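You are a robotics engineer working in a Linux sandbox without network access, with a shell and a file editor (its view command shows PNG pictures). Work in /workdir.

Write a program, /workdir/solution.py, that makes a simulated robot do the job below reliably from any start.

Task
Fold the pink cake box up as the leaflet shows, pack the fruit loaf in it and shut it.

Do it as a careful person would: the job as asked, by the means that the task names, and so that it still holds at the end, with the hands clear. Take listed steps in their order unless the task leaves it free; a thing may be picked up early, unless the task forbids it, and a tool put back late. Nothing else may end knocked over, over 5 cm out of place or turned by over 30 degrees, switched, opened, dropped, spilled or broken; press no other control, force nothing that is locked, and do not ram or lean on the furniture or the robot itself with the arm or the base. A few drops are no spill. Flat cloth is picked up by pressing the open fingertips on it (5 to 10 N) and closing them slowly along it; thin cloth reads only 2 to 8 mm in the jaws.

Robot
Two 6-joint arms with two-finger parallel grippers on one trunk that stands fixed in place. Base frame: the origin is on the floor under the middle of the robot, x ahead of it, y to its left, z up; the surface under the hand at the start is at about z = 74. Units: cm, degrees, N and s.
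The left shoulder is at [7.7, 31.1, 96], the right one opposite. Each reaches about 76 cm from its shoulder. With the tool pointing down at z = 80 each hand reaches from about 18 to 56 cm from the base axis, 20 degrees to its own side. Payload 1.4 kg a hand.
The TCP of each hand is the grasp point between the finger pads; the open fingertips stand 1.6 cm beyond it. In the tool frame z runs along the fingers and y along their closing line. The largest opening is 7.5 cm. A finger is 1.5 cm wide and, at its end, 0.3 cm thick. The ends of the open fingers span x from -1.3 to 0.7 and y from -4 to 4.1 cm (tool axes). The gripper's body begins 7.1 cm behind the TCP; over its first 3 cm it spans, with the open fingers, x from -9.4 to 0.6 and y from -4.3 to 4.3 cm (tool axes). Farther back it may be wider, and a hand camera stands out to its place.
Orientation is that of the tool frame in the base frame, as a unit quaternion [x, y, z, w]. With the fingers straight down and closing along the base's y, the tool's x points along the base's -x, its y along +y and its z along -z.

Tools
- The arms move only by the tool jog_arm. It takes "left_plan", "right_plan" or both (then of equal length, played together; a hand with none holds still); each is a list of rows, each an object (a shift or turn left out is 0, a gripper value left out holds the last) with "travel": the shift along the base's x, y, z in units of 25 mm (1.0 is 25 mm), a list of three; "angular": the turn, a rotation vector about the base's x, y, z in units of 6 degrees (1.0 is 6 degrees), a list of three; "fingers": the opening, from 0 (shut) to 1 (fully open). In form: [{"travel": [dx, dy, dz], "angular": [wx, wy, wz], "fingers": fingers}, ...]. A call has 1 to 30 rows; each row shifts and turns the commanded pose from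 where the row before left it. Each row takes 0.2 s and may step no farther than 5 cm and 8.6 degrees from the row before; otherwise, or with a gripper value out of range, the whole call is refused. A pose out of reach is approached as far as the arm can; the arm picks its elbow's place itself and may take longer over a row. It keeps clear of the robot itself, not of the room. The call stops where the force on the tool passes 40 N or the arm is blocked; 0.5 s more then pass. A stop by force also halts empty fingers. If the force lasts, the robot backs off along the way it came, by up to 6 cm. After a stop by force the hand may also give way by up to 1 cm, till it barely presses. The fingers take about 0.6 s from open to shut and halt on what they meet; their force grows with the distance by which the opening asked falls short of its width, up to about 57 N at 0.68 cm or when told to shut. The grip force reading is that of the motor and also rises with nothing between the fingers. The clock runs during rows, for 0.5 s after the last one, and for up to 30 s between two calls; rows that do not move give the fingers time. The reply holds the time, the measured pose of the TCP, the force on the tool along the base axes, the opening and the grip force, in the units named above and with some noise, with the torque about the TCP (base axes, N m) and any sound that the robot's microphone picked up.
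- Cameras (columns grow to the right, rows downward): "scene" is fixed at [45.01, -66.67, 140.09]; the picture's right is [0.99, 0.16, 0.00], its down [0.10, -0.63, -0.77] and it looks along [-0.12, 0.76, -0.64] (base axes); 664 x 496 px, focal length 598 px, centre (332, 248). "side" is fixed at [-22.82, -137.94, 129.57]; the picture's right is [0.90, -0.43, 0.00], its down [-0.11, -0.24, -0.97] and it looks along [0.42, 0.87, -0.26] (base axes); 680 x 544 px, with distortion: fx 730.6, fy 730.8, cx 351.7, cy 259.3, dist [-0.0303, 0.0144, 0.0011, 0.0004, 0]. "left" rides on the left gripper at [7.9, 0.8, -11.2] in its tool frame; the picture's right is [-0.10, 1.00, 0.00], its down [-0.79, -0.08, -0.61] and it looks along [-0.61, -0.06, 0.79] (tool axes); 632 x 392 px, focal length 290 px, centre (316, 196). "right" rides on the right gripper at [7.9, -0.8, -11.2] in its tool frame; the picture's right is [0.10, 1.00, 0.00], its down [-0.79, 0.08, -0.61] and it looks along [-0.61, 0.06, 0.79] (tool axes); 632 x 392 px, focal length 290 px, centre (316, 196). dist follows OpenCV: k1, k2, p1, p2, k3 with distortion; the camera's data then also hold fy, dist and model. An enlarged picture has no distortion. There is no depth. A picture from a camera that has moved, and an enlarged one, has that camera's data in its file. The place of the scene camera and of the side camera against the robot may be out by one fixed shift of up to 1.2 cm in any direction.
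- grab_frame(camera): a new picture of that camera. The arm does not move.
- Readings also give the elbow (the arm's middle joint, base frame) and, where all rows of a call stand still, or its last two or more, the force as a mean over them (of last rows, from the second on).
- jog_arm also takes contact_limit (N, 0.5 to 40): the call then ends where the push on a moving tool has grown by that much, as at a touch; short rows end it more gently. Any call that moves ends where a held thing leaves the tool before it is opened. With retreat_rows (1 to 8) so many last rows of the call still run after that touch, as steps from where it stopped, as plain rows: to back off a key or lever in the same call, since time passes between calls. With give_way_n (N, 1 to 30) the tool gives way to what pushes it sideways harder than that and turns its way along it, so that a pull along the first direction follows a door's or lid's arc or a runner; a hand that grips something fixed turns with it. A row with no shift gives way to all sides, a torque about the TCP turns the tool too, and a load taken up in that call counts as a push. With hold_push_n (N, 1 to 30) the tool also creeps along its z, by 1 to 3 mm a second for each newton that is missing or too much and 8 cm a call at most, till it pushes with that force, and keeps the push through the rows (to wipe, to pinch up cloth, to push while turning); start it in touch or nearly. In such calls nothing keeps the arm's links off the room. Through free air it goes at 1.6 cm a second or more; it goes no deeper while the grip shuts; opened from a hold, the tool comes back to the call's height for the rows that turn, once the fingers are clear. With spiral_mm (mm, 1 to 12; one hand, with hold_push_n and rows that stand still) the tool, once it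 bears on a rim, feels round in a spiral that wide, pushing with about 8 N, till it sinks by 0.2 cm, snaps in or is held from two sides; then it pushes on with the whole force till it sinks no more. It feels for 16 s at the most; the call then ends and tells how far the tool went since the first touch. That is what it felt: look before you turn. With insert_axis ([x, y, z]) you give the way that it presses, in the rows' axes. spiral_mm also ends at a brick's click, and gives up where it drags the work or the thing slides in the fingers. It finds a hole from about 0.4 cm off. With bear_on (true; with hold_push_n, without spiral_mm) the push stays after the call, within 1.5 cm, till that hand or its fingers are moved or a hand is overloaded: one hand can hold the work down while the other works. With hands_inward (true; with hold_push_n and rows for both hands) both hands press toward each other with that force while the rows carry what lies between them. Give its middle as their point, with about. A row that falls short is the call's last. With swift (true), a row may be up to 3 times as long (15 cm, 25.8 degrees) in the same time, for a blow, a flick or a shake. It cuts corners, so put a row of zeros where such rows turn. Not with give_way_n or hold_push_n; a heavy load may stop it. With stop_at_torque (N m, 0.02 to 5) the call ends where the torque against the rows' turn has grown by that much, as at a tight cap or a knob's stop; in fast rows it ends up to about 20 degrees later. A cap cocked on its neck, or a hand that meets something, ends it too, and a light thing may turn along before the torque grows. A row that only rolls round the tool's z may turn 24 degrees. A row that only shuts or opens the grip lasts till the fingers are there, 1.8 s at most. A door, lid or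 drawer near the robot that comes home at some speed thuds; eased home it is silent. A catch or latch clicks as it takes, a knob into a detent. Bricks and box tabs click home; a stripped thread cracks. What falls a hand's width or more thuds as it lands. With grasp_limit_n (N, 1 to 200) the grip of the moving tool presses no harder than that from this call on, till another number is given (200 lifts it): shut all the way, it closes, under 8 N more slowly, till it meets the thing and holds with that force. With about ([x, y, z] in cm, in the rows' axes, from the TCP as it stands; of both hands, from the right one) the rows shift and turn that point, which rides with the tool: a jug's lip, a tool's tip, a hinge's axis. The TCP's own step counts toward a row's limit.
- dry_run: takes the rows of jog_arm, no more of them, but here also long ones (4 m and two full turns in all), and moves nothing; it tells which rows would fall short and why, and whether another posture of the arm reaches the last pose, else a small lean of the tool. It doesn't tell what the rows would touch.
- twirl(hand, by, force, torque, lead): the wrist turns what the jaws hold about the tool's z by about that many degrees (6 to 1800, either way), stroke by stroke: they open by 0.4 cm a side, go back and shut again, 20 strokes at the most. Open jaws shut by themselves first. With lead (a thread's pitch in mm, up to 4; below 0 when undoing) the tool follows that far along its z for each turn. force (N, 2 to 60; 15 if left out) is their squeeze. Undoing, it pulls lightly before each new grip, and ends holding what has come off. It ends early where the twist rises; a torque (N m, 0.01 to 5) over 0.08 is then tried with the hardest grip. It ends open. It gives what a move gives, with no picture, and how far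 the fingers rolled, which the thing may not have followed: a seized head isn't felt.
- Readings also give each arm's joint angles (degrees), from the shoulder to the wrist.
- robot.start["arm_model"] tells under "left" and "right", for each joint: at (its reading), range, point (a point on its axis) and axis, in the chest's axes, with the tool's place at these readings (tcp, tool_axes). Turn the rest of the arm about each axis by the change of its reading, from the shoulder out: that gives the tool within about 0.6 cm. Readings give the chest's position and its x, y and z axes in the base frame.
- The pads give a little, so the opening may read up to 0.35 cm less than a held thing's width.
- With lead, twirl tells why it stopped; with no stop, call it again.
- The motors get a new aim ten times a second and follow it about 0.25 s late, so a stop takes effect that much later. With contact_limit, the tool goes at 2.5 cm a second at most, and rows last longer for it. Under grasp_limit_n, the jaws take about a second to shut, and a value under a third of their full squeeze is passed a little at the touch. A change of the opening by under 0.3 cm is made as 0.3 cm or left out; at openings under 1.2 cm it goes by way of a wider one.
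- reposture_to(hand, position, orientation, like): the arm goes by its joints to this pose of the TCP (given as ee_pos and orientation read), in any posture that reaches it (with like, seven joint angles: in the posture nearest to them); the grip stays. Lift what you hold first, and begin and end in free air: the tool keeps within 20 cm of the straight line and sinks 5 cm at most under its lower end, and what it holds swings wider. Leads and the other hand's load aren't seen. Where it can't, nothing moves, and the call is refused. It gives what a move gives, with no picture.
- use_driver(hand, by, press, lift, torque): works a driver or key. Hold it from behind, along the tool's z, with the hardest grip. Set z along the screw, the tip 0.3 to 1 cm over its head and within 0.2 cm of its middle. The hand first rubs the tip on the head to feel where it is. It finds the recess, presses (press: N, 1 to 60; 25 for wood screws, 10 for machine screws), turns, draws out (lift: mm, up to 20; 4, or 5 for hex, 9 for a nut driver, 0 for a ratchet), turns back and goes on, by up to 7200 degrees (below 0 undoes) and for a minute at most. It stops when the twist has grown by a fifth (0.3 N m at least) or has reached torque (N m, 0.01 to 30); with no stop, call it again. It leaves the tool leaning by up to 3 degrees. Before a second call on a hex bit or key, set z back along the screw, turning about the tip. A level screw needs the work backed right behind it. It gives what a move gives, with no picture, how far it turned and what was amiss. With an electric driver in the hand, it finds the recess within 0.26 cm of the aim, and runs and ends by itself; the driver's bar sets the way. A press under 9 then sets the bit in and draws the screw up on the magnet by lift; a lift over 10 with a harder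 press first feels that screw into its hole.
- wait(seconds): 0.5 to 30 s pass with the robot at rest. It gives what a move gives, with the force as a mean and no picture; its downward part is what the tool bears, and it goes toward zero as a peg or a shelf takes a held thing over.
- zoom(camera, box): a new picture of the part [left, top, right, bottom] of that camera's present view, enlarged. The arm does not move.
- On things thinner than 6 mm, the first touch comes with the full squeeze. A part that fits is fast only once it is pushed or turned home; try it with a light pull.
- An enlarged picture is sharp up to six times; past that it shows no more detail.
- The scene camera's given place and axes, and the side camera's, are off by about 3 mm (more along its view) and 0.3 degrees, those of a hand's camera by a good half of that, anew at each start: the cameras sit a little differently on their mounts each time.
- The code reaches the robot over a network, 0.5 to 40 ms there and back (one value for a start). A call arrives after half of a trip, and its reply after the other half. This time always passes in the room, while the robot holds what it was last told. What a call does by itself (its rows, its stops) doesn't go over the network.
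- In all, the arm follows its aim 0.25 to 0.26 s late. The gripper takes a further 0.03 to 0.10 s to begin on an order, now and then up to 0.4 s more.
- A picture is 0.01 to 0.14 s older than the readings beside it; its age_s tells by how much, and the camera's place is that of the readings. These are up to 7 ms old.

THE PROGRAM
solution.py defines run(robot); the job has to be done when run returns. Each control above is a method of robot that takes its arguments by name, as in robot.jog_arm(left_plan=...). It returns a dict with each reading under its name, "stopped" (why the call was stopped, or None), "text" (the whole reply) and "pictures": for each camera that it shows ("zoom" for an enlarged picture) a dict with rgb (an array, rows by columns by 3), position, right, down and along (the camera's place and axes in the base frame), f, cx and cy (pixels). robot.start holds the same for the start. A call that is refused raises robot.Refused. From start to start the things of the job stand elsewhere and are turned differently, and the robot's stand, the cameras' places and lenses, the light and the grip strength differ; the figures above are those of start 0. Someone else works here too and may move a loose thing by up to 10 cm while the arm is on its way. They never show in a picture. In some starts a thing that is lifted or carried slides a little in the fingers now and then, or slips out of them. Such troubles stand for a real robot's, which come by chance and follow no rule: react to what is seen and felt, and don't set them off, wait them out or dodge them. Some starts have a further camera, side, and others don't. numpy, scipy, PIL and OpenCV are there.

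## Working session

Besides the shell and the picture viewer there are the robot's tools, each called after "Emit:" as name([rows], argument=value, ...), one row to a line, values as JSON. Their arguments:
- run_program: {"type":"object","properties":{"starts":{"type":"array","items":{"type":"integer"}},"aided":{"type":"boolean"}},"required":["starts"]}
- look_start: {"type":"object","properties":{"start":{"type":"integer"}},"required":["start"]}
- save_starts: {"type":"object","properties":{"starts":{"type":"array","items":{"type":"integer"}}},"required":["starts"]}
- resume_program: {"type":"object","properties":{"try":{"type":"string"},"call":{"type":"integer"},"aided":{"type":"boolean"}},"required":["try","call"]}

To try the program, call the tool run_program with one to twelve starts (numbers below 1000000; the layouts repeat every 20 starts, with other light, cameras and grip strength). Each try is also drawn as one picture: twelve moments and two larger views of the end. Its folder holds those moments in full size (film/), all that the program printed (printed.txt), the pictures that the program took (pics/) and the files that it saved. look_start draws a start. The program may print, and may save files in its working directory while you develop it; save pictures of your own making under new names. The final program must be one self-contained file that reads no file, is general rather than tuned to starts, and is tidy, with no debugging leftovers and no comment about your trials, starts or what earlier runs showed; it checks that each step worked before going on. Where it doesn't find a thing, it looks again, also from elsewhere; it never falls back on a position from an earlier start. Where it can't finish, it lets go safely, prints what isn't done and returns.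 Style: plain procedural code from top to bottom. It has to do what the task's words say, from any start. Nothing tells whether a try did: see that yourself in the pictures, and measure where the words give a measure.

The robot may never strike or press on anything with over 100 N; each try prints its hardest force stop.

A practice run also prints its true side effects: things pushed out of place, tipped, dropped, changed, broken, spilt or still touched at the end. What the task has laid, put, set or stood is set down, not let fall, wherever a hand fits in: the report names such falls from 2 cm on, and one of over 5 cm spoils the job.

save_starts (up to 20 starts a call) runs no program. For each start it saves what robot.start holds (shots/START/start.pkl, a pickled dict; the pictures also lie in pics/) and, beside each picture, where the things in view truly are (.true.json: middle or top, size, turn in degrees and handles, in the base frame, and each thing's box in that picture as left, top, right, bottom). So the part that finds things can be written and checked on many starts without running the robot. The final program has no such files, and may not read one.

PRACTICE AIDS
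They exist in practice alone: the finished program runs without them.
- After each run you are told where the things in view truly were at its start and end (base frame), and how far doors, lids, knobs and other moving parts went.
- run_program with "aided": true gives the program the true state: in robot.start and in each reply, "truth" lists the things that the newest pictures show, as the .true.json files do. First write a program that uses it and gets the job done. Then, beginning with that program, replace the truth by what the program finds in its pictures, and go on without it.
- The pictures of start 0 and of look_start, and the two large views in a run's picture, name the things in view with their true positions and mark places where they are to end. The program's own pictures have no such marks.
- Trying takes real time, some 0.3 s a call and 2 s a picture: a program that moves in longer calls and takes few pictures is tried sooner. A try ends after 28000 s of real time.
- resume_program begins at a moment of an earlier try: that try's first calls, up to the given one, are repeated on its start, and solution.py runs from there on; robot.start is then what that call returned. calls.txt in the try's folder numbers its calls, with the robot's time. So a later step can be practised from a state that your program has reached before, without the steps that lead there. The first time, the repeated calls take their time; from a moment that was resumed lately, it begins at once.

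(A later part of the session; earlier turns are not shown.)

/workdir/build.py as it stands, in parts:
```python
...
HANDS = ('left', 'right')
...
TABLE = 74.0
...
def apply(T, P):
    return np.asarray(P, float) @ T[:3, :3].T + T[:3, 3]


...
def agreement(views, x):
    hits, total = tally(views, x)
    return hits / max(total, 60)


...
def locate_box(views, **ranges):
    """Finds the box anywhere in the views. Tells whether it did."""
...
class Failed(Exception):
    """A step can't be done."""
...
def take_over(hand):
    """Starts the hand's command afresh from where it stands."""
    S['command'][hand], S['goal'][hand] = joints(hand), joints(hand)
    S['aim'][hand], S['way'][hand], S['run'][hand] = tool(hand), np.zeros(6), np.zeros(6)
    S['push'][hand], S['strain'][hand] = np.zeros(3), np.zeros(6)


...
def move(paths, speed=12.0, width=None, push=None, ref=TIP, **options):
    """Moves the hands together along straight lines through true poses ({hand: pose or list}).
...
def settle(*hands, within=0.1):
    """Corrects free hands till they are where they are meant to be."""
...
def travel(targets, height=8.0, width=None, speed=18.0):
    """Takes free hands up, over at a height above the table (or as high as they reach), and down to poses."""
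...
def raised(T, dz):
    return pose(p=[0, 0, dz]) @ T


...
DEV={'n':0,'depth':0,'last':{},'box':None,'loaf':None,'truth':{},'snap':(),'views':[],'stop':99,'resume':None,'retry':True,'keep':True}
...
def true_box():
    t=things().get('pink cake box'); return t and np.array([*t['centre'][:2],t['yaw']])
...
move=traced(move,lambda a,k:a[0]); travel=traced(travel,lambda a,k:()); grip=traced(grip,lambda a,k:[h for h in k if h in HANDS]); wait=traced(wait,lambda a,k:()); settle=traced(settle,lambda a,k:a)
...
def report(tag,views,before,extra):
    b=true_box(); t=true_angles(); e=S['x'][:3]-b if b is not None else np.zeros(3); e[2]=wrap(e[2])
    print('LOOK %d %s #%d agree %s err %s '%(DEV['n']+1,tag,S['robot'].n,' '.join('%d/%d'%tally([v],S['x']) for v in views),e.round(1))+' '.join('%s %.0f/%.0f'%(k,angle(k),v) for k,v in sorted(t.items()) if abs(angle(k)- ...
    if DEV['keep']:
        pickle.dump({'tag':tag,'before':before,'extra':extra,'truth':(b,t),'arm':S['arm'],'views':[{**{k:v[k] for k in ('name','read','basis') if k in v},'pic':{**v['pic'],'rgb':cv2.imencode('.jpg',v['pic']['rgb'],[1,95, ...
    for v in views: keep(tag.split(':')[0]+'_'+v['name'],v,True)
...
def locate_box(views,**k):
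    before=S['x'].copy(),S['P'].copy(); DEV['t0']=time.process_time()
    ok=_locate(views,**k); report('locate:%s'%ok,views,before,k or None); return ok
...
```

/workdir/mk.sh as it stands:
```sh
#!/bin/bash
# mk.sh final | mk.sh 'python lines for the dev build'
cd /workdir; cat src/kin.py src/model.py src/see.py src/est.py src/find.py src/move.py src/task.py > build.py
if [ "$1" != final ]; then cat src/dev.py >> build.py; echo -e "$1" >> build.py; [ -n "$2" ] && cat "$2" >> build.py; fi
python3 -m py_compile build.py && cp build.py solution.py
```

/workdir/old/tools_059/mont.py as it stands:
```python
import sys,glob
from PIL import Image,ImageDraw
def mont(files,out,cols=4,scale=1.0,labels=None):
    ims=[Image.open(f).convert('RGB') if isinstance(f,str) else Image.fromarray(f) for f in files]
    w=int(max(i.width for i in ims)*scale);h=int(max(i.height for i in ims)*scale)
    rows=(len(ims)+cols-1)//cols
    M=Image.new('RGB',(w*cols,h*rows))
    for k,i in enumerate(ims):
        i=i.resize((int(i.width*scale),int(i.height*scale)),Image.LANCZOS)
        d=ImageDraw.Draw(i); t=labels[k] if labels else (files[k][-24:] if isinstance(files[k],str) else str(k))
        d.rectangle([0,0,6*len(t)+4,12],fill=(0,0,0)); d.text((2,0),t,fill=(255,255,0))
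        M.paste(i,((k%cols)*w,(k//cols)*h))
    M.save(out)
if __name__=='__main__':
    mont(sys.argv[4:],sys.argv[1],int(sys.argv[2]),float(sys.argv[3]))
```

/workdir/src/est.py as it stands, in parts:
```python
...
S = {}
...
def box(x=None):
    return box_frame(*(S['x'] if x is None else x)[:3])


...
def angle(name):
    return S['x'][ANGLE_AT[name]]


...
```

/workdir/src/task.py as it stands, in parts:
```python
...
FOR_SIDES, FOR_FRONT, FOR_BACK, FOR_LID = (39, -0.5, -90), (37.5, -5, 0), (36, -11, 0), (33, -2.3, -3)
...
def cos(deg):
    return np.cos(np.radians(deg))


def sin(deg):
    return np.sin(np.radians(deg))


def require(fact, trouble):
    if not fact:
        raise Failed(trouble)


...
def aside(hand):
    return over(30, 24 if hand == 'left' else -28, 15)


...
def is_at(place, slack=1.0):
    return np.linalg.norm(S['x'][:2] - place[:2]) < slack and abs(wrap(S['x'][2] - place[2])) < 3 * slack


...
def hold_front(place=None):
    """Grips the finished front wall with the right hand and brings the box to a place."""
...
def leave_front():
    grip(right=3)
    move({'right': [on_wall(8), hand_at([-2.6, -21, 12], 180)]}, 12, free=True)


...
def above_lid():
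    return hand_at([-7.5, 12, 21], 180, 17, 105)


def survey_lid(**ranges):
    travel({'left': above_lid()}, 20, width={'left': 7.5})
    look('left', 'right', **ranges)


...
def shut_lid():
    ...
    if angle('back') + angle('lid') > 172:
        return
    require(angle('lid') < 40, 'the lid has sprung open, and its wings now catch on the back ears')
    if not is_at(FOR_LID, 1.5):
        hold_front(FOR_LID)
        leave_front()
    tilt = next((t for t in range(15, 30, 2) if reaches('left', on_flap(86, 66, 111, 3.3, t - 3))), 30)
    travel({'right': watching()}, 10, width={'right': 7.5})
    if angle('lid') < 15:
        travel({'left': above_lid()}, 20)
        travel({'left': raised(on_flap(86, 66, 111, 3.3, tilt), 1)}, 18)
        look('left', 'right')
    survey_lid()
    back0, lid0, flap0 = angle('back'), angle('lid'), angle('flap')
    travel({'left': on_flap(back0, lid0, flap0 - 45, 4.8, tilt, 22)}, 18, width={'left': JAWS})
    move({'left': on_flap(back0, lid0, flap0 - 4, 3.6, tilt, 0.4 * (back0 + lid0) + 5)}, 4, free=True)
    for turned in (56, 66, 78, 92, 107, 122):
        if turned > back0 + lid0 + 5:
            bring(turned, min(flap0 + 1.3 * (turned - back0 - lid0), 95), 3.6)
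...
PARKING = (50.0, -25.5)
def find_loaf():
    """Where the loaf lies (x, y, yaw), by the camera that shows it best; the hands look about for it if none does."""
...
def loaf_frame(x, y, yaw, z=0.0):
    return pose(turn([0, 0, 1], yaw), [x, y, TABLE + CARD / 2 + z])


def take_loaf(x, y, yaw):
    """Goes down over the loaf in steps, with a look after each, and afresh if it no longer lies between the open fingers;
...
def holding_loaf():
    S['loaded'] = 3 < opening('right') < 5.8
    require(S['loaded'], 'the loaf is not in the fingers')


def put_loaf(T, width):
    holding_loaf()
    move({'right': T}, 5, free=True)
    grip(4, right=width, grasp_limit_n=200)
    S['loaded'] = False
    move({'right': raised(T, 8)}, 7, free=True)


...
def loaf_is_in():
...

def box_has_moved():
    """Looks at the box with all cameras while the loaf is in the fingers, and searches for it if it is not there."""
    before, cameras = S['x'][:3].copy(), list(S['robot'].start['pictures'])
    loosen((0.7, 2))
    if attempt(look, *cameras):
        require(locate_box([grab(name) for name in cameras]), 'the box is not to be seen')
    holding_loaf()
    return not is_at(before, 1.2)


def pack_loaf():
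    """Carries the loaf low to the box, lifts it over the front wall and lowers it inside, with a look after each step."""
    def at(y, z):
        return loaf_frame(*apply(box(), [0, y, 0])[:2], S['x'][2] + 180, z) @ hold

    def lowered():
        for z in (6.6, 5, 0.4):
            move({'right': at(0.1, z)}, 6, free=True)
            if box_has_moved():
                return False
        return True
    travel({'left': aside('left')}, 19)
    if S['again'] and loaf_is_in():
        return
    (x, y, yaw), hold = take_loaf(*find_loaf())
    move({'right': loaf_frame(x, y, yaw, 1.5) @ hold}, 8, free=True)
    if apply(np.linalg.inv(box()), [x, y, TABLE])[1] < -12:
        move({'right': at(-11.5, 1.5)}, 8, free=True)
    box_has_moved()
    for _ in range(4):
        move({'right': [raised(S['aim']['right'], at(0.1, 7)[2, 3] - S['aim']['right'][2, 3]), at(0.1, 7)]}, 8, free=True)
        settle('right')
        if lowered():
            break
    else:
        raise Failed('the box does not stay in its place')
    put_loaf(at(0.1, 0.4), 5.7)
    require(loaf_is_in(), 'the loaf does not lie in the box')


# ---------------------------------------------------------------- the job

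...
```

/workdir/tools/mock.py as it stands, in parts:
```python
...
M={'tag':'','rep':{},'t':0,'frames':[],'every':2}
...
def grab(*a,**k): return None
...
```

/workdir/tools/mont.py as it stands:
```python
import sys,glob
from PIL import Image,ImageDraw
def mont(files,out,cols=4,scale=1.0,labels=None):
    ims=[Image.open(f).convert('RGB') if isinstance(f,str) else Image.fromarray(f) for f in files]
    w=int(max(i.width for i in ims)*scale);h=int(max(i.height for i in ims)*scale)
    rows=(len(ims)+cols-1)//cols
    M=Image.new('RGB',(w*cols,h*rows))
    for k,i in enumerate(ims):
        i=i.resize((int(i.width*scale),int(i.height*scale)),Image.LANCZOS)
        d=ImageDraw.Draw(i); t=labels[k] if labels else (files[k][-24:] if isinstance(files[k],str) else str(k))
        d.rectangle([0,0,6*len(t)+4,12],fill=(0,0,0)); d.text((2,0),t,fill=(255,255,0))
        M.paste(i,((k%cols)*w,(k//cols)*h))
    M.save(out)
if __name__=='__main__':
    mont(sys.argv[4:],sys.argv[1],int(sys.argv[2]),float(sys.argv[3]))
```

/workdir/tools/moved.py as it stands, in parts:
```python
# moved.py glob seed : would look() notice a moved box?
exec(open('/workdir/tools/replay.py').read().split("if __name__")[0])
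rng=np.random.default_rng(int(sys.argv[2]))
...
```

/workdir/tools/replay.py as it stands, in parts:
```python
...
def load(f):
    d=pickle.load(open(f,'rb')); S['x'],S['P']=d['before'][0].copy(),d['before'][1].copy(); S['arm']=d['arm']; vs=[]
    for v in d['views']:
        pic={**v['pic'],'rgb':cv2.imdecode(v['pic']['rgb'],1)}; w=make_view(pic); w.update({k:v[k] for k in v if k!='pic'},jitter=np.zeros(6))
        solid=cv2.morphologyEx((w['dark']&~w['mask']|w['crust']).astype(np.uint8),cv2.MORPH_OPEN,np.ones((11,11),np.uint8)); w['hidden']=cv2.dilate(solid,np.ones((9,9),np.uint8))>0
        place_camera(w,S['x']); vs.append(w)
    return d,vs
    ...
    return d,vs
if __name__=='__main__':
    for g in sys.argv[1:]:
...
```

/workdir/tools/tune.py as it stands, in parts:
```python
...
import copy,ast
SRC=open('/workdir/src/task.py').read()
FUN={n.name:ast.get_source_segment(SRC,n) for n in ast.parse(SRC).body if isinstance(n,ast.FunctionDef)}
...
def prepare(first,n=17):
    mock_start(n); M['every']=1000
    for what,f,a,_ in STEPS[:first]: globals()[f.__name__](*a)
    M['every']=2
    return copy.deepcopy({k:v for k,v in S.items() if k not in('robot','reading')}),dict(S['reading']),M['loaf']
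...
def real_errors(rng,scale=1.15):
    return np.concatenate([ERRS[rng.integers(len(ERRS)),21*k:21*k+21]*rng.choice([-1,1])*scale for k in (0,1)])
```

```bash
cd /workdir && python3 - <<'EOF'
p='src/task.py'; s=open(p).read()
a=s.index('def box_has_moved'); b=s.index('def pack_loaf')
s=s[:a]+'''def box_has_moved():
    """Looks at the box with all cameras while the loaf is in the fingers, and searches for it if it is not there."""
    before, views = S['x'][:3].copy(), [grab(name) for name in S['robot'].start['pictures']]
    require(agreement(views, S['x']) > 0.65 or locate_box(views), 'the box is not to be seen')
    holding_loaf()
    return not is_at(before, 1.2)


'''+s[b:]
open(p,'w').write(s)
EOF
cat > tools/moved2.py <<'EOF'
# moved2.py glob seed : agreement, then locate_box, with a shifted prior
exec(open('/workdir/tools/replay.py').read().split("if __name__")[0])
rng=np.random.default_rng(int(sys.argv[2]))
for f in sorted(glob.glob(sys.argv[1])):
    d,vs=load(f)
    if len(vs)<3: continue
    vs=[v for v in vs if v['name']!='side']
    x0=S['x'].copy(); a0=agreement(vs,x0); out=[]
    for dist in (0.5,1,1.5,2,3,4,6,9):
        S['x'],S['P']=d['before'][0].copy(),d['before'][1].copy()
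        for v in vs: v['jitter']=np.zeros(6)
        t=rng.choice([0,1.57,3.14,4.71]); S['x'][:2]+=dist*np.array([np.cos(t),np.sin(t)])
        a=agreement(vs,S['x']); tag=''; t0=time.process_time()
        if a<0.65: tag='L%d'%locate_box(vs)
        x=S['x']; out.append('%.2f%s/%.1f%s'%(a,tag,np.linalg.norm(x[:2]-x0[:2]),'*' if np.linalg.norm(x[:2]-x0[:2])>0.8 else ' '))
    print(f[9:].replace('.pkl',''),len(vs),'%.2f'%a0,'|',' '.join(out),'cpu %.1f'%(time.process_time()-t0),flush=True)
EOF
(python3 tools/moved2.py 'runs/107_start118/l*.pkl' 1 > /tmp/mv1.txt 2>&1 &) ; python3 tools/moved2.py 'runs/107_start118/l*.pkl' 2; sleep 6; cat /tmp/mv1.txt; cat tools/mcl.py; sed -n 80,140p tools/mock.py
```

```text
start118/l007 3 0.83 | 0.74/0.5  0.49L1/0.2  0.27L1/0.2  0.41L1/0.2  0.36L1/0.2  0.21L1/0.1  0.16L1/0.2  0.13L1/0.2  cpu 3.9
start118/l012 3 0.84 | 0.53L1/0.2  0.28L1/0.3  0.48L1/0.3  0.24L1/0.3  0.33L1/0.4  0.14L1/0.3  0.28L1/0.2  0.06L1/0.3  cpu 2.6
start118/l017 3 0.77 | 0.43L1/0.1  0.47L1/0.1  0.23L1/0.1  0.12L1/0.1  0.37L1/0.1  0.06L1/0.2  0.23L1/0.2  0.10L1/0.1  cpu 2.8
start118/l022 3 0.76 | 0.36L1/0.1  0.49L1/0.2  0.08L1/0.2  0.04L1/0.2  0.33L1/0.1  0.14L1/0.1  0.05L1/0.1  0.07L1/0.1  cpu 2.2
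start118/l007 3 0.83 | 0.76/0.5  0.24L1/0.1  0.42L1/0.1  0.36L1/0.0  0.24L1/0.2  0.17L1/0.2  0.27L1/0.1  0.12L1/0.1  cpu 3.6
start118/l012 3 0.84 | 0.47L1/0.3  0.47L1/0.2  0.48L1/0.3  0.44L1/0.2  0.32L1/0.3  0.30L1/0.3  0.23L1/0.3  0.11L1/0.3  cpu 3.1
start118/l017 3 0.77 | 0.43L1/0.1  0.23L1/0.1  0.23L1/0.1  0.23L1/0.2  0.37L1/0.1  0.32L1/0.1  0.27L1/0.1  0.07L1/0.2  cpu 3.0
start118/l022 3 0.76 | 0.61L1/0.1  0.49L1/0.2  0.34L1/0.2  0.31L1/0.1  0.06L1/0.1  0.14L1/0.1  0.05L1/0.1  0.06L1/0.1  cpu 2.3
# loaf places: reach for park and pack
exec(open('/workdir/tools/tune.py').read())
def check(*a,**k): pass
rng=np.random.default_rng(0)
L=[]
for n in range(20):
    T={t['name']:t for f in glob.glob('/workdir/shots/%d/pics/*.true.json'%n) for t in json.load(open(f))['things']}
    L.append((*T['fruit loaf']['centre'][:2],T['fruit loaf']['yaw']))
print(np.round(L).astype(int).tolist())
for first,f in ((1,park_loaf),(14,pack_loaf)):
    saved=prepare(first); M['every']=10**6; bad=0
    for i in range(150):
        S.update(copy.deepcopy(saved[0])); S['reading']=dict(saved[1]); S['x'][17:59]=real_errors(rng)
        for h in HANDS: take_over(h)
        a=rng.uniform(0,6.28); p=np.array(L[i%20] if first==1 else (*PARKING,180))+[*(rng.uniform(3,10)*np.array([np.cos(a),np.sin(a)])),rng.normal()*25]
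        M['loaf']=tuple(p)
        try: f()
        except Failed as e: print(first,p.round(0),e); bad+=1
    print(first,'bad',bad)
    return out
def picture(name,views=((25,-60),(10,0),(89,-90)),size=420,span=44):
    ims=[]
    for el,az in views:
        e=turn([0,0,1],az)@turn([0,1,0],-el); R=box()[:3,:3]@e; c=box()[:3,3]+[0,0,8]
        pr=lambda P:np.int32(np.c_[(P-c)@R[:,1],-(P-c)@R[:,2]]*size/span+size/2)
        im=np.full((size,size,3),255,np.uint8); items=[]
        for n,F in frames().items():
            P=apply(F,np.c_[PANELS[n]['poly'],np.zeros(len(PANELS[n]['poly']))]); items.append((P,(200,170,255)))
        for h,col in zip(HANDS,((200,140,100),(110,180,110))):
            T=forward(S['arm'][h],S['goal'][h]); items+=[(apply(T,V),col) for V in hand_parts(h,S['width'][h]).values()]
            for a,b,r in caps(h,S['goal'][h]).values(): cv2.line(im,*map(tuple,pr(np.array([a,b]))),(225,225,225),int(2*r*size/span))
        for P,col in sorted(items,key=lambda i:(i[0]@R[:,0]).mean()):
            u=cv2.convexHull(pr(P)); o=im.copy(); cv2.fillPoly(o,[u],col); im=cv2.addWeighted(o,.7,im,.3,0); cv2.polylines(im,[u],True,(40,40,40))
        ims.append(im)
    im=np.hstack(ims); cv2.putText(im,name,(5,15),0,.5,(0,0,0)); M['frames'].append(im); cv2.imwrite('/workdir/v/m.png',np.vstack(M['frames']))
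def mock_start(n=17,place=None,loaf=None):
    st=pickle.load(open('/workdir/shots/%d/start.pkl'%n,'rb'))
    class Refused(Exception): pass
    class R: start=st
    R.Refused=Refused
    start_estimate(); start_motion(R); S['clicks']=2; S['reading']=dict(st); M['t']=0; M['rep']={}
    T={t['name']:t for f in glob.glob('/workdir/shots/%d/pics/*.true.json'%n) for t in json.load(open(f))['things']}
    b=T['pink cake box']; S['x'][:3]=place or (*b['centre'][:2],b['yaw'])
    M['loaf']=loaf or (*T['fruit loaf']['centre'][:2],T['fruit loaf']['yaw'])
def mock_grip(rest=3,**w):
    for h in HANDS:
        if h in w: S['width'][h]=w[h]; set_reading(h)
LIM={'Chands':3.5,'Carms':5,'Cped':2.5,'hands':3.5,'arms':5,'ped':2.5,'table':1,'limit':10,'easel':2.5}
def say(tag,touch=False,always=False):
    r=M['rep'].pop(M['tag'],{})
    bad=' '.join('%s %.1f %s;'%(k,*v) for k,v in r.items() if v[0]<LIM[k])
    if bad or always: print('%-22s t%.0f'%(tag,M['t']),bad,'|' if touch else '',', '.join(touching()) if touch else '')
    if tag in M.get('draw',()): picture(tag)
follow=mock_follow; grip=mock_grip
def wait(s): M['t']+=s
def settle(*a,**k): pass
def look(*a,**k): return [None]
def find_box(views=()):
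    if not views:
        x,y,z=32, np.clip(S['x'][1], -5, 8), 16
        travel({'left': over(x, y + 14, z), 'right': over(x, y - 14, z)}, z)
def begin(): pass
def grab(*a,**k): return None
def see_loaf(*a): return (*M['loaf'],0)
def require(fact,trouble): pass
def opening(hand):
    w=S['width'][hand]
    return 0.85 if w==0 and np.linalg.norm(tip(hand)-[-2.6,-4.75,3.4])<1.5 else w
_put=put_loaf
def put_loaf(T,w):
    _put(T,w); M['loaf']=(*apply(T,TIP)[:2],180)
def traced(f):
    def g(*a,**k):
        M['depth']=M.get('depth',0)+1
        try: return f(*a,**k)
        finally:
            M['depth']-=1
            if not M['depth']:
                fr=sys._getframe(1); say(' %s:%d'%(fr.f_code.co_name,fr.f_lineno),M.get('touch'),M.get('touch'))
    return g
```

```bash
cd /workdir && cat >> tools/mock.py <<'EOF'
def box_has_moved(): return False
EOF
cat > tools/mcp.py <<'EOF'
# moved box: reach for pack and the fetch before shutting
exec(open('/workdir/tools/tune.py').read())
def check(*a,**k): pass
rng=np.random.default_rng(0)
saved=prepare(14); M['every']=10**6; bad=0
for i in range(int(sys.argv[1])):
    S.update(copy.deepcopy(saved[0])); S['reading']=dict(saved[1]); S['x'][17:59]=real_errors(rng)
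    for h in HANDS: take_over(h)
    a=rng.uniform(0,6.28); S['x'][:3]+=[*(rng.uniform(3,10)*np.array([np.cos(a),np.sin(a)])),rng.normal()*15]; p=S['x'][:3].copy()
    M['loaf']=(*PARKING,180); f='pack'
    try:
        pack_loaf(); f='fetch'; hold_front(FOR_LID); leave_front()
    except Failed as e: print(f,p.round(0),e); bad+=1
print('bad',bad)
EOF
timeout 500 python3 tools/mcp.py 150 | tail -40
```

```text
bad 0
```

```bash
cd /workdir && python3 - <<'EOF'
p='src/task.py'; s=open(p).read()
a=s.index('def pack_loaf'); b=s.index('# ---------------------------------------------------------------- the job')
s=s[:a]+'''def pack_loaf():
    """Carries the loaf low to the box, lifts it over the front wall and lowers it inside, with a look after each step."""
    def at(y, z):
        return loaf_frame(*apply(box(), [0, y, 0])[:2], S['x'][2] + 180, z) @ hold

    def step(T):
        move({'right': T}, 7, free=True)
        return not box_has_moved()
    travel({'left': aside('left')}, 19)
    if S['again'] and loaf_is_in():
        return
    (x, y, yaw), hold = take_loaf(*find_loaf())
    step(loaf_frame(x, y, yaw, 1.5) @ hold)
    if apply(np.linalg.inv(box()), [x, y, TABLE])[1] < -12:
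        step(at(-11.5, 1.5))
    for _ in range(4):
        here, above = S['aim']['right'], at(0.1, 7)
        move({'right': [raised(here, above[2, 3] - here[2, 3]), above]}, 8, free=True)
        settle('right')
        if not box_has_moved() and step(at(0.1, 5)) and step(at(0.1, 0.4)):
            break
    else:
        raise Failed('the box does not stay in its place')
    put_loaf(at(0.1, 0.4), 5.7)
    require(loaf_is_in(), 'the loaf does not lie in the box')


'''+s[b:]
s=s.replace('''    if angle('lid') < 15:
        travel({'left': above_lid()}, 20)
''','''    if angle('lid') < 15:
        survey_lid()
''')
open(p,'w').write(s)
EOF
cat > tools/fake.py <<'EOF'
# overlay: the estimate is shifted at the n-th look for the box, as if the box had been moved the other way
_bhm=box_has_moved
FAKE={'n':0}
def box_has_moved():
    r=_bhm(); FAKE['n']+=1; print('MOVED?',FAKE['n'],r,S['x'][:3].round(1),true_box(),'#%d'%S['robot'].n)
    if FAKE['n'] in DEV['fake']: S['x'][:3]+=DEV['fake'][FAKE['n']]; print('FAKED')
    return r
EOF
./mk.sh "DEV.update(keep=False,retry=True,resume=(106,),fake={2:(-3,-8,10)})" tools/fake.py
```

```text
(no output)
```

Emit:
resume_program(try="106_start113", call=378, aided=true)

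```text
start 113: the program ran to its end; ended at 789 s after 116 calls; force stops 0; side effects: none; picture: runs/108_start113/film.png
truly, at the start (base frame, cm): pink cake box middle [40.8, 23.2, 74.1], turned 28.0 degrees; fruit loaf middle [42.0, -4.2, 75.5], turned -97.0 degrees; pink cake box inside top [40.7, 23.4, 74.3], turned 28.0 degrees; pink cake box lid middle [33.6, 36.5, 74.1], turned to -0.0 degrees (shut 90.0, open 0.0); pink cake box left lid wing middle [25.6, 32.5, 74.1], turned to 0.0 degrees (shut 90.0, open 0.0); pink cake box back wall middle [37.1, 30.1, 74.1], turned to -0.0 degrees (shut 90.0, open 0.0); pink cake box left back ear middle [28.1, 25.2, 74.1], turned to 0.0 degrees (shut 90.0, open 0.0); pink cake box lid flap middle [30.4, 42.5, 74.1], turned to -0.0 degrees (shut 90.0, open 0.0); pink cake box right lid wing middle [41.4, 41.0, 74.1], turned to 0.0 degrees (shut 90.0, open 0.0); pink cake box left side middle [31.8, 18.3, 74.1], turned to -0.0 degrees (shut 90.0, open 0.0); pink cake box right back ear middle [46.2, 35.0, 74.1], turned to 0.0 degrees (shut 90.0, open 0.0); pink cake box right side middle [49.9, 28.2, 74.1], turned to -0.0 degrees (shut 90.0, open 0.0); pink cake box front wall middle [44.6, 16.4, 74.1], turned to -0.0 degrees (shut 90.0, open 0.0); pink cake box left front ear middle [35.5, 11.5, 74.1], turned to -0.0 degrees (shut 90.0, open 0.0); pink cake box wall top middle [46.0, 13.7, 74.1], turned to -0.0 degrees (shut 90.0, open 0.0); pink cake box right front ear middle [53.6, 21.3, 74.1], turned to -0.0 degrees (shut 90.0, open 0.0)
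truly, at the end (base frame, cm): pink cake box middle [33.4, -2.4, 74.1], turned -3.0 degrees; fruit loaf middle [32.9, -2.5, 75.8], turned 177.0 degrees; pink cake box front wall middle [33.1, -7.6, 76.8], turned to 89.5 degrees (shut 90.0, open 0.0); pink cake box wall top middle [33.2, -7.3, 79.5], turned to 89.2 degrees (shut 90.0, open 0.0); pink cake box inner wall middle [33.2, -6.9, 76.8], turned to 90.0 degrees (shut 90.0, open 0.0); pink cake box lid flap middle [33.2, -6.4, 77.0], turned to 85.7 degrees (shut 90.0, open 0.0); pink cake box left side middle [25.8, -2.0, 76.8], turned to 89.9 degrees (shut 90.0, open 0.0); pink cake box lid middle [33.5, -1.7, 79.3], turned to 94.0 degrees (shut 90.0, open 0.0); pink cake box left lid wing middle [26.3, -1.5, 77.5], turned to 91.0 degrees (shut 90.0, open 0.0); pink cake box right side middle [41.1, -2.8, 76.8], turned to 89.9 degrees (shut 90.0, open 0.0); pink cake box left back ear middle [29.0, 2.7, 76.8], turned to 89.7 degrees (shut 90.0, open 0.0); pink cake box back wall middle [33.7, 2.9, 76.8], turned to 87.7 degrees (shut 90.0, open 0.0); pink cake box right back ear middle [38.4, 2.2, 76.8], turned to 89.5 degrees (shut 90.0, open 0.0)
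truly, parts that move: pink cake box lid turns from 90 (shut) to 0 (open) degrees: -0 at the start, -0.9 to 94.3 on the way, 94 at the end; pink cake box left lid wing turns from 90 (shut) to 0 (open) degrees: 0 at the start, 0 to 156.4 on the way, 91 at the end; pink cake box back wall turns from 90 (shut) to 0 (open) degrees: -0 at the start, -1.1 to 90.5 on the way, 87.7 at the end; pink cake box left back ear turns from 90 (shut) to 0 (open) degrees: 0 at the start, -25.4 to 157.5 on the way, 89.7 at the end; pink cake box lid flap turns from 90 (shut) to 0 (open) degrees: -0 at the start, -18.4 to 113.4 on the way, 85.7 at the end; pink cake box right lid wing turns from 90 (shut) to 0 (open) degrees: 0 at the start, 0 to 157 on the way, 91.1 at the end; pink cake box left side turns from 90 (shut) to 0 (open) degrees: -0 at the start, -0 to 145.4 on the way, 89.9 at the end; pink cake box right back ear turns from 90 (shut) to 0 (open) degrees: 0 at the start, -25 to 150.7 on the way, 89.5 at the end
```

```bash
cd /workdir; sed -n '1,/STEP 15/p' runs/108_start113/log.txt | cut -c1-170; grep -E 'TROUBLE|END|FINI' runs/108_start113/log.txt
```

```text
RESUME (np.float64(0.08010000000001075), '/workdir/runs/106_start113/cp_14.pkl', 14)
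STEP 14 pack the loaf #378 t671
 t pack_loaf:1536 #381 t675 | box [33.4 -2.4 -3. ] | loaf [49.5 -26.6 180. 1.5]
LOAF 1 scene [ 48.9 -26.4 179.9   2.1] err [-0.6  0.2 -0.1]
LOAF 2 right [ 48.7 -25.9   0.3   0.6] err [-0.8  0.7  0.3]
LOAF 3 side [ 48.9 -26.5   0.2   0.4] err [-0.6  0.1  0.2]
 t take_loaf:1465 #387 t680 
 s take_loaf:1466 #390 t683 | r tip [16.9 -23.7 8. ] off [0.3 0. 0. ] F [-9. -1. 0.] w 7.49
LOAF 4 right [ 48.9 -26.3   0.3   1.5] err [-0.6  0.3  0.3]
 m take_loaf:1473 #392 t684 | r tip [16.6 -23.6 3.7] off [0. -0.1 -0.1] F [1. -1. 3.] w 7.49
LOAF 5 right [ 48.7 -26.1   0.4   1.5] err [-0.8  0.5  0.4]
 m take_loaf:1473 #394 t686 | r tip [16.5 -23.5 2.3] off [0.1 -0.2 -0.1] F [1. -1. 2.] w 7.49
LOAF 6 right [ 48.7 -26.1   0.4   1.6] err [-0.8  0.5  0.4]
 m take_loaf:1473 #396 t687 | r tip [16.4 -23.5 0.7] off [-0. -0.2 -0.2] F [1. 0. 2.] w 7.49
 s take_loaf:1475 #399 t690 | r tip [16.9 -23.3 1.1] off [0.5 0. 0.1] F [-4. -1. -1.] w 7.49
 g take_loaf:1476 #400 t694 | loaf [49.5 -26.5 -180. 1.5] | r tip [17. -23.2 1.2] off [0.6 0.1 0.2] F [-2. -1. -0.] w 4.43
 m step:1534 #401 t695 | loaf [48.9 -26.5 -180. 1.6] | r tip [16.2 -23.4 1.4] off [-0.2 -0.1 -1. ] F [1. 0. -3.] w 4.43
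MOVED? 1 False [33.  -1.9 -3.1] [33.4 -2.4 -3. ] #405
 m step:1534 #406 t699 | loaf [32.6 -14.1 177. 2.3] | r tip [-0.7 -11.7 2.1] off [-0.1 -0.2 -0.3] F [5. 1. -3.] w 4.43
MOVED? 2 False [33.  -1.9 -3.1] [33.4 -2.4 -3. ] #410
FAKED
 m pack_loaf:1545 #411 t701 | loaf [30.2 -10.2 -174. 7.6] | r tip [-0.7 0.1 7.4] off [-0.1 0. -0.5] F [-3. -2. -2.] w 4.43
 s pack_loaf:1546 #414 t704 | loaf [30.3 -10.2 -173. 8.2] | r tip [-0.6 0.1 8.1] off [0. -0. 0.1] F [1. 1. -4.] w 4.43
LOOK 7 locate:True #418 agree 130/166 97/110 92/92 93/93 err [-0.4  0.5  0. ]  cpu 2.4
MOVED? 3 True [33.  -1.9 -3. ] [33.4 -2.4 -3. ] #418
 m pack_loaf:1545 #419 t709 | loaf [33.1 -2.2 177. 7.6] | r tip [-0.9 0. 7.5] off [-0.3 -0.1 -0.5] F [-5. -5. -1.] w 4.43
 s pack_loaf:1546 #422 t711 | loaf [33. -2.3 177. 8. ] | r tip [-0.8 -0.1 8. ] off [-0.2 -0.2 0. ] F [5. 5. -3.] w 4.43
MOVED? 4 False [33.  -1.9 -3. ] [33.4 -2.4 -3. ] #426
 m step:1534 #427 t713 | loaf [33. -2.4 177. 5.7] | r tip [-0.8 -0.1 5.5] off [-0.2 -0.2 -0.4] F [1. 0. 0.] w 4.43
MOVED? 5 False [33.  -1.9 -3. ] [33.4 -2.4 -3. ] #431
 m step:1534 #432 t714 | loaf [32.9 -2.5 177. 1.8] | r tip [-0.9 -0.2 1.5] off [-0.3 -0.3 0.2] F [1. -0. 6.] w 4.43
MOVED? 6 False [33.  -1.9 -3. ] [33.4 -2.4 -3. ] #436
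 m put_loaf:1491 #437 t716 | r tip [-0.9 -0.2 1.5] off [-0.3 -0.3 0.2] F [-0. 1. 5.] w 4.43
 g put_loaf:1492 #439 t718 | r tip [-1. -0.2 1.6] off [-0.4 -0.3 0.2] F [1. 1. -1.] w 5.72
 m put_loaf:1494 #440 t720 | r tip [-0.6 0.1 9.2] off [0. -0. -0.1] F [-0. -1. -3.] w 5.72
 t loaf_is_in:1512 #442 t722 
LOOK 11 loaf_is_in:1513 #443 agree 87/89 err [-0.4  0.4 -0. ]  cpu 0.1
LOAF 12 right [ 32.4  -2.2 177.5   1.2] err [-0.5  0.3  0.5]
STEP 15 shut the lid #443 t722
FINISHED
END back 88 bearL 90 bearR 90 fearL 90 fearR 90 flap 86 front 90 inner 90 lid 94 sideL 90 sideR 90 top 89 wingL 91 wingR 91 box [33.4 -2.4 -3. ] loaf [ 32.9  -2.5 177.    1.8] t789
```

```bash
cd /workdir && cat > tools/fake.py <<'EOF'
# overlay: the estimate is shifted at the n-th look for the box, as if the box had been moved the other way; 'blind' looks are skipped
_bhm,_sl=box_has_moved,see_loaf
FAKE={'n':0,'l':0}
def box_has_moved():
    FAKE['n']+=1
    r=False if FAKE['n'] in DEV.get('blind',()) else _bhm(); print('MOVED?',FAKE['n'],r,S['x'][:3].round(1),true_box(),'#%d'%S['robot'].n)
    if FAKE['n'] in DEV['fake']: S['x'][:3]+=DEV['fake'][FAKE['n']]; print('FAKED')
    return r
def see_loaf(view,*a):
    s=_sl(view,*a); FAKE['l']+=view['name']=='right'
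    if s and FAKE['l']<=DEV.get('wrong',-1):
        FAKE.setdefault('at',np.add(s[:3],DEV['off'])); print('FAKED LOAF'); return (*FAKE['at'],1)
    if s is None and 'at' in FAKE and FAKE['l']<=DEV.get('wrong',-1): return (*FAKE['at'],1)
    return s
EOF
./mk.sh "DEV.update(keep=False,retry=True,stop=15,resume=(106,),fake={2:(1,-4.6,5)},blind=(3,),wrong=3,off=(1,3.5,10))" tools/fake.py
```

```text
(no output)
```

Emit:
resume_program(try="106_start111", call=350, aided=true)

```text
start 111: the program ran to its end; ended at 820 s after 211 calls; force stops 3, the hardest at 52 N; side effects: fruit loaf was let fall 3 cm into its place; picture: runs/109_start111/film.png
truly, at the start (base frame, cm): pink cake box middle [35.8, 15.4, 74.1], turned -114.0 degrees; fruit loaf middle [37.1, -12.5, 75.5], turned -129.0 degrees; pink cake box inside top [36.0, 15.3, 74.3], turned -114.0 degrees; pink cake box left front ear middle [33.0, 27.9, 74.1], turned to -0.0 degrees (shut 90.0, open 0.0); pink cake box left side middle [40.1, 24.8, 74.1], turned to -0.0 degrees (shut 90.0, open 0.0); pink cake box front wall middle [28.7, 18.6, 74.1], turned to -0.0 degrees (shut 90.0, open 0.0); pink cake box left back ear middle [47.1, 21.6, 74.1], turned to 0.0 degrees (shut 90.0, open 0.0); pink cake box wall top middle [26.0, 19.8, 74.1], turned to -0.0 degrees (shut 90.0, open 0.0); pink cake box inner wall middle [23.3, 21.0, 74.1], turned to -0.0 degrees (shut 90.0, open 0.0); pink cake box back wall middle [43.0, 12.1, 74.1], turned to -0.0 degrees (shut 90.0, open 0.0); pink cake box left lid wing middle [53.5, 17.2, 74.1], turned to 0.0 degrees (shut 90.0, open 0.0); pink cake box right front ear middle [24.5, 9.2, 74.1], turned to -0.0 degrees (shut 90.0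, open 0.0); pink cake box right side middle [31.6, 6.0, 74.1], turned to -0.0 degrees (shut 90.0, open 0.0); pink cake box lid middle [49.6, 9.1, 74.1], turned to -0.0 degrees (shut 90.0, open 0.0); pink cake box right back ear middle [38.6, 2.8, 74.1], turned to 0.0 degrees (shut 90.0, open 0.0); cake box leaflet middle [64.9, 40.3, 87.3], turned -85.0 degrees
truly, at the end (base frame, cm): pink cake box middle [32.8, 3.0, 74.2], turned 3.0 degrees; fruit loaf middle [33.3, -6.2, 75.5], turned -175.0 degrees; pink cake box inside top [32.7, 3.1, 74.3], turned 3.0 degrees; pink cake box lid flap middle [32.0, 18.4, 85.9], turned to 66.3 degrees (shut 90.0, open 0.0); pink cake box wall top middle [33.0, -1.9, 79.4], turned to 92.7 degrees (shut 90.0, open 0.0); pink cake box left lid wing middle [25.0, 14.2, 82.2], turned to 91.9 degrees (shut 90.0, open 0.0); pink cake box lid middle [32.1, 15.6, 80.7], turned to 0.3 degrees (shut 90.0, open 0.0); pink cake box front wall middle [33.0, -2.2, 76.8], turned to 89.5 degrees (shut 90.0, open 0.0); pink cake box inner wall middle [33.0, -1.5, 76.8], turned to 86.5 degrees (shut 90.0, open 0.0); pink cake box right lid wing middle [39.3, 14.9, 82.2], turned to 92.3 degrees (shut 90.0, open 0.0); pink cake box left side middle [25.1, 2.6, 76.8], turned to 89.9 degrees (shut 90.0, open 0.0); pink cake box right side middle [40.4, 3.4, 76.8], turned to 89.7 degrees (shut 90.0, open 0.0); pink cake box left back ear middle [27.8, 7.5, 76.8], turned to 91.3 degrees (shut 90.0, open 0.0); pink cake box right back ear middle [37.2, 8.0, 76.8], turned to 91.3 degrees (shut 90.0, open 0.0); pink cake box back wall middle [32.4, 10.1, 75.9], turned to 41.3 degrees (shut 90.0, open 0.0); cake box leaflet middle [64.9, 40.3, 87.3],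 turned -85.0 degrees
truly, parts that move: pink cake box left front ear turns from 90 (shut) to 0 (open) degrees: -0 at the start, -24.5 to 147.6 on the way, 89.6 at the end; pink cake box left side turns from 90 (shut) to 0 (open) degrees: -0 at the start, -0 to 145 on the way, 89.9 at the end; pink cake box front wall turns from 90 (shut) to 0 (open) degrees: -0 at the start, -1.7 to 90.6 on the way, 89.5 at the end; pink cake box left back ear turns from 90 (shut) to 0 (open) degrees: 0 at the start, -24.5 to 154.3 on the way, 91.3 at the end; pink cake box wall top turns from 90 (shut) to 0 (open) degrees: -0 at the start, -0 to 97.5 on the way, 92.7 at the end; pink cake box inner wall turns from 90 (shut) to 0 (open) degrees: -0 at the start, -0 to 105.8 on the way, 86.5 at the end; pink cake box back wall turns from 90 (shut) to 0 (open) degrees: -0 at the start, -0.4 to 90.5 on the way, 41.3 at the end; pink cake box left lid wing turns from 90 (shut) to 0 (open) degrees: 0 at the start, 0 to 154.7 on the way, 91.9 at the end
```

```bash
cd /workdir; cut -c1-170 runs/109_start111/log.txt | head -75
```

```text
RESUME (np.float64(0.050099999999999846), '/workdir/runs/106_start111/cp_14.pkl', 14)
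STEP 14 pack the loaf #350 t621
 t pack_loaf:1536 #353 t625 | box [32.5 -1.8 -2. ] | loaf [50.8 -25.4 -178. 1.5]
LOAF 1 scene None err None
LOAF 2 right [ 51.  -25.4   2.9   0.7] err [ 0.2 -0.   0.9]
FAKED LOAF
LOAF 3 side [ 51.1 -26.    3.    0.6] err [ 0.3 -0.6  1. ]
FAKED LOAF
 t take_loaf:1465 #359 t631 
 s take_loaf:1466 #362 t633 | r tip [19.3 -19.3 7.9] off [0.1 -0. -0.2] F [4. 0. -1.] w 7.49
LOAF 4 right [ 51.5 -25.7   2.2   1.2] err [ 0.7 -0.3  0.2]
FAKED LOAF
 m take_loaf:1473 #364 t635 | r tip [19.4 -19.2 4. ] off [0.2 0.1 0.1] F [2. 0. 1.] w 7.49
LOAF 5 right [ 51.2 -25.7   2.5   1.3] err [ 0.4 -0.3  0.5]
FAKED LOAF
 m take_loaf:1473 #366 t636 | r tip [19.4 -19.1 3. ] off [0.2 0.1 0.4] F [2. 0. 4.] w 7.49
LOAF 6 right [ 51.1 -25.7   2.4   1.7] err [ 0.3 -0.3  0.4]
 m take_loaf:1479 #368 t638 | r tip [18.9 -19.2 7.6] off [-0.3 0.1 -0.5] F [-1. -1. -2.] w 7.49
LOAF 7 scene None err None
LOAF 8 right [ 51.7 -25.6   2.5   1.3] err [ 0.9 -0.2  0.5]
LOAF 9 side [ 51.  -26.    2.7   0.6] err [ 0.2 -0.6  0.7]
 t take_loaf:1465 #374 t641 
 s take_loaf:1466 #377 t644 | r tip [18.6 -23.1 8.3] off [0.2 0.2 0.2] F [-5. -1. 0.] w 7.49
LOAF 10 right [ 51.3 -25.8   2.5   1.4] err [ 0.5 -0.4  0.5]
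 m take_loaf:1473 #379 t646 | r tip [19. -23. 4.1] off [0.4 0. 0.3] F [1. -0. 3.] w 7.49
LOAF 11 right [ 51.1 -25.8   2.5   1.4] err [ 0.3 -0.4  0.5]
 m take_loaf:1473 #381 t647 | r tip [18.9 -23.1 2.9] off [0.4 -0. 0.3] F [1. -0. 1.] w 7.49
LOAF 12 right [ 51.  -25.8   2.8   1.4] err [ 0.2 -0.4  0.8]
 m take_loaf:1473 #383 t648 | r tip [18.8 -23.1 1.2] off [0.3 -0. 0.1] F [0. -0. 1.] w 7.49
 s take_loaf:1475 #385 t650 | r tip [18.4 -23.1 1.1] off [-0. -0.1 -0. ] F [1. 0. -2.] w 7.49
 g take_loaf:1476 #386 t654 | r tip [18.6 -23. 1.5] off [0.1 0. 0.4] F [2. -0. -0.] w 4.45
 m step:1534 #387 t655 | loaf [50.6 -25.4 -178. 2.3] | r tip [18.3 -23.1 2.3] off [-0.1 -0. -0.3] F [1. 0. -3.] w 4.45
MOVED? 1 False [33.  -2.  -2.5] [32.5 -1.8 -2. ] #391
 m step:1534 #392 t660 | loaf [32.1 -13.2 178. 2. ] | r tip [-0.7 -11.5 2.6] off [-0.1 0. 0. ] F [5. 2. -3.] w 4.45
MOVED? 2 False [33.  -2.  -2.5] [32.5 -1.8 -2. ] #396
FAKED
 m pack_loaf:1545 #397 t662 | box [32.9 1.2 3. ] | loaf [33.4 -6.4 -178. 7. ] | r tip [-1. -0.1 7.7] off [-0.4 -0.2 -0.4] F [-5. -5. -2.] w 4.45
 s pack_loaf:1546 #400 t665 | box [32.9 1.3 4. ] | loaf [33.3 -6.4 -177. 7. ] | r tip [-0.9 -0.1 7.7] off [-0.3 -0.2 -0.4] F [-1. 0. 1.] w 4.45
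MOVED? 3 False [34.  -6.6  2.5] [32.9  1.3  4. ] #400
 m step:1534 #401 t666 | loaf [33.4 -6.3 -177. 5.1] | r tip [-0.9 -0. 5.8] off [-0.3 -0.1 -0.3] F [-1. 0. 1.] w 4.45
LOOK 13 locate:False #405 agree 28/102 5/56 6/30 30/98 err [ 1.1 -7.9 -1.5] inner 92/88 cpu 2.7
TROUBLE pack_loaf () the box is not to be seen #405
  NOTE 406 stopped in row 4 (right hand): the force on the tool changed by as much as was asked; the commanded pose now lies on the row's line, as far along as the tool g
 m clear_hands:1563 #406 t671 | r tip [-0.9 0.2 5.7] off [0. 0. 0.] F [0. -1. 3.] w 4.43
TROUBLE g ({'right': array([[-1.  , -0.05,  0.07, 33.05],
       [-0.05,  1.  ,  0.01, -6.65],
       [-0.07,  0.  , -1.  , 76.8 ],
       [ 0.  ,  0.  ,  0.  ,  1.  ]])}, 3) stopped in row 4 (right hand): the force on the tool changed by as much as was asked; the commanded pose now lies on the row's 
 g clear_hands:1565 #408 t674 | box [32.9 2.3 3. ] | loaf [33.3 -6.2 -175. 1.5] | l tip [-2.9 31. 14.5] off [0. 0. 0.] F [-0. 0. 0.] w 7.50 | r tip [-0.9 0.1 5.7] off [-0
 m clear_hands:1569 #409 t675 | l tip [-2.8 31. 17.5] off [0.1 0. -0. ] F [0. -1. -3.] w 7.50
 m clear_hands:1569 #411 t676 | r tip [-0.9 0.3 9.3] off [0.2 0.2 0.6] F [1. -2. -2.] w 6.43
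 m clear_hands:1569 #412 t678 | r tip [-1.2 0.1 12.2] off [0.1 0. 0.6] F [1. -1. -2.] w 6.43
 m clear_hands:1569 #413 t679 | r tip [-1.3 -0. 16.1] off [-0. -0.1 0.4] F [0. -1. -3.] w 6.43
 m clear_hands:1569 #414 t680 | r tip [-1.4 -0.1 20. ] off [-0.1 -0.2 0.3] F [0. -1. -3.] w 6.43
 t find_box:941 #418 t686 
LOOK 17 locate:True #422 agree 68/69 59/65 164/168 162/165 err [ 0.6 -0.   0. ] inner 92/88 cpu 2.9
 t pack_loaf:1536 #425 t693 
 t loaf_is_in:1512 #427 t696 
LOOK 21 loaf_is_in:1513 #428 agree 86/92 err [ 0.6 -0.   0.1] inner 92/88 cpu 0.1
LOAF 22 right [33.7 -6.3  3.5  1.6] err [ 0.4 -0.1 -1.5]
LOAF 23 scene [34.1 -6.4  4.4  0.4] err [ 0.8 -0.2 -0.6]
LOAF 24 right [33.9 -6.3  3.9  1.3] err [ 0.6 -0.1 -1.1]
LOAF 25 side [33.9 -6.5  2.9  2.1] err [ 0.6 -0.3 -2.1]
 t take_loaf:1465 #434 t700 
 s take_loaf:1466 #437 t703 | r tip [-0.4 -8.6 7.9] off [0.1 0.1 -0. ] F [-5. -3. 1.] w 7.34
LOAF 26 right [34.1 -6.3  4.5  1.3] err [ 0.8 -0.1 -0.5]
 m take_loaf:1473 #439 t705 | r tip [-1. -8.7 5.7] off [-0.5 -0.1 2. ] F [2. -1. 16.] w 7.31
LOAF 27 right [33.9 -6.2  4.8  1.4] err [ 0.6 -0.  -0.2]
 m take_loaf:1473 #441 t706 | r tip [-1. -8.7 5.6] off [-0.3 -0.1 3.2] F [1. -3. 22.] w 7.30
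LOAF 28 right [33.9 -6.2  5.   1.4] err [ 0.6 -0.   0. ]
 m take_loaf:1473 #443 t707 | r tip [-1. -8.7 5.6] off [-0.3 -0.1 4.6] F [1. -4. 28.] w 7.28
  NOTE 444 stops so far: 1, the hardest at 49 N
  NOTE 444 stopped in row 2 (right hand): the force on the tool passed its limit at 49 N (the readings are from after the stop); the commanded pose is now the measured on
 s take_loaf:1475 #444 t708 | r tip [-1. -8.7 5.6] off [0. 0. 0.] F [2. -1. 4.] w 7.33
TROUBLE pack_loaf () stopped in row 2 (right hand): the force on the tool passed its limit at 49 N (the readings are from after the stop); the commanded pose is now the m
```

```bash
cd /workdir/runs/109_start111 && ls s01[3-6]* && ls pics | sed -n 1,200p | grep -E '^(40[0-9])' | head -20; python3 ../../tools/mont.py ../../v/a.png 2 1 s01[3-6]*.jpg
```

```text
s013_locate_scene.jpg
s014_locate_right.jpg
s015_locate_left.jpg
s016_locate_side.jpg
401_scene.json
401_scene.png
402_right.json
402_right.png
403_side.json
403_side.png
```

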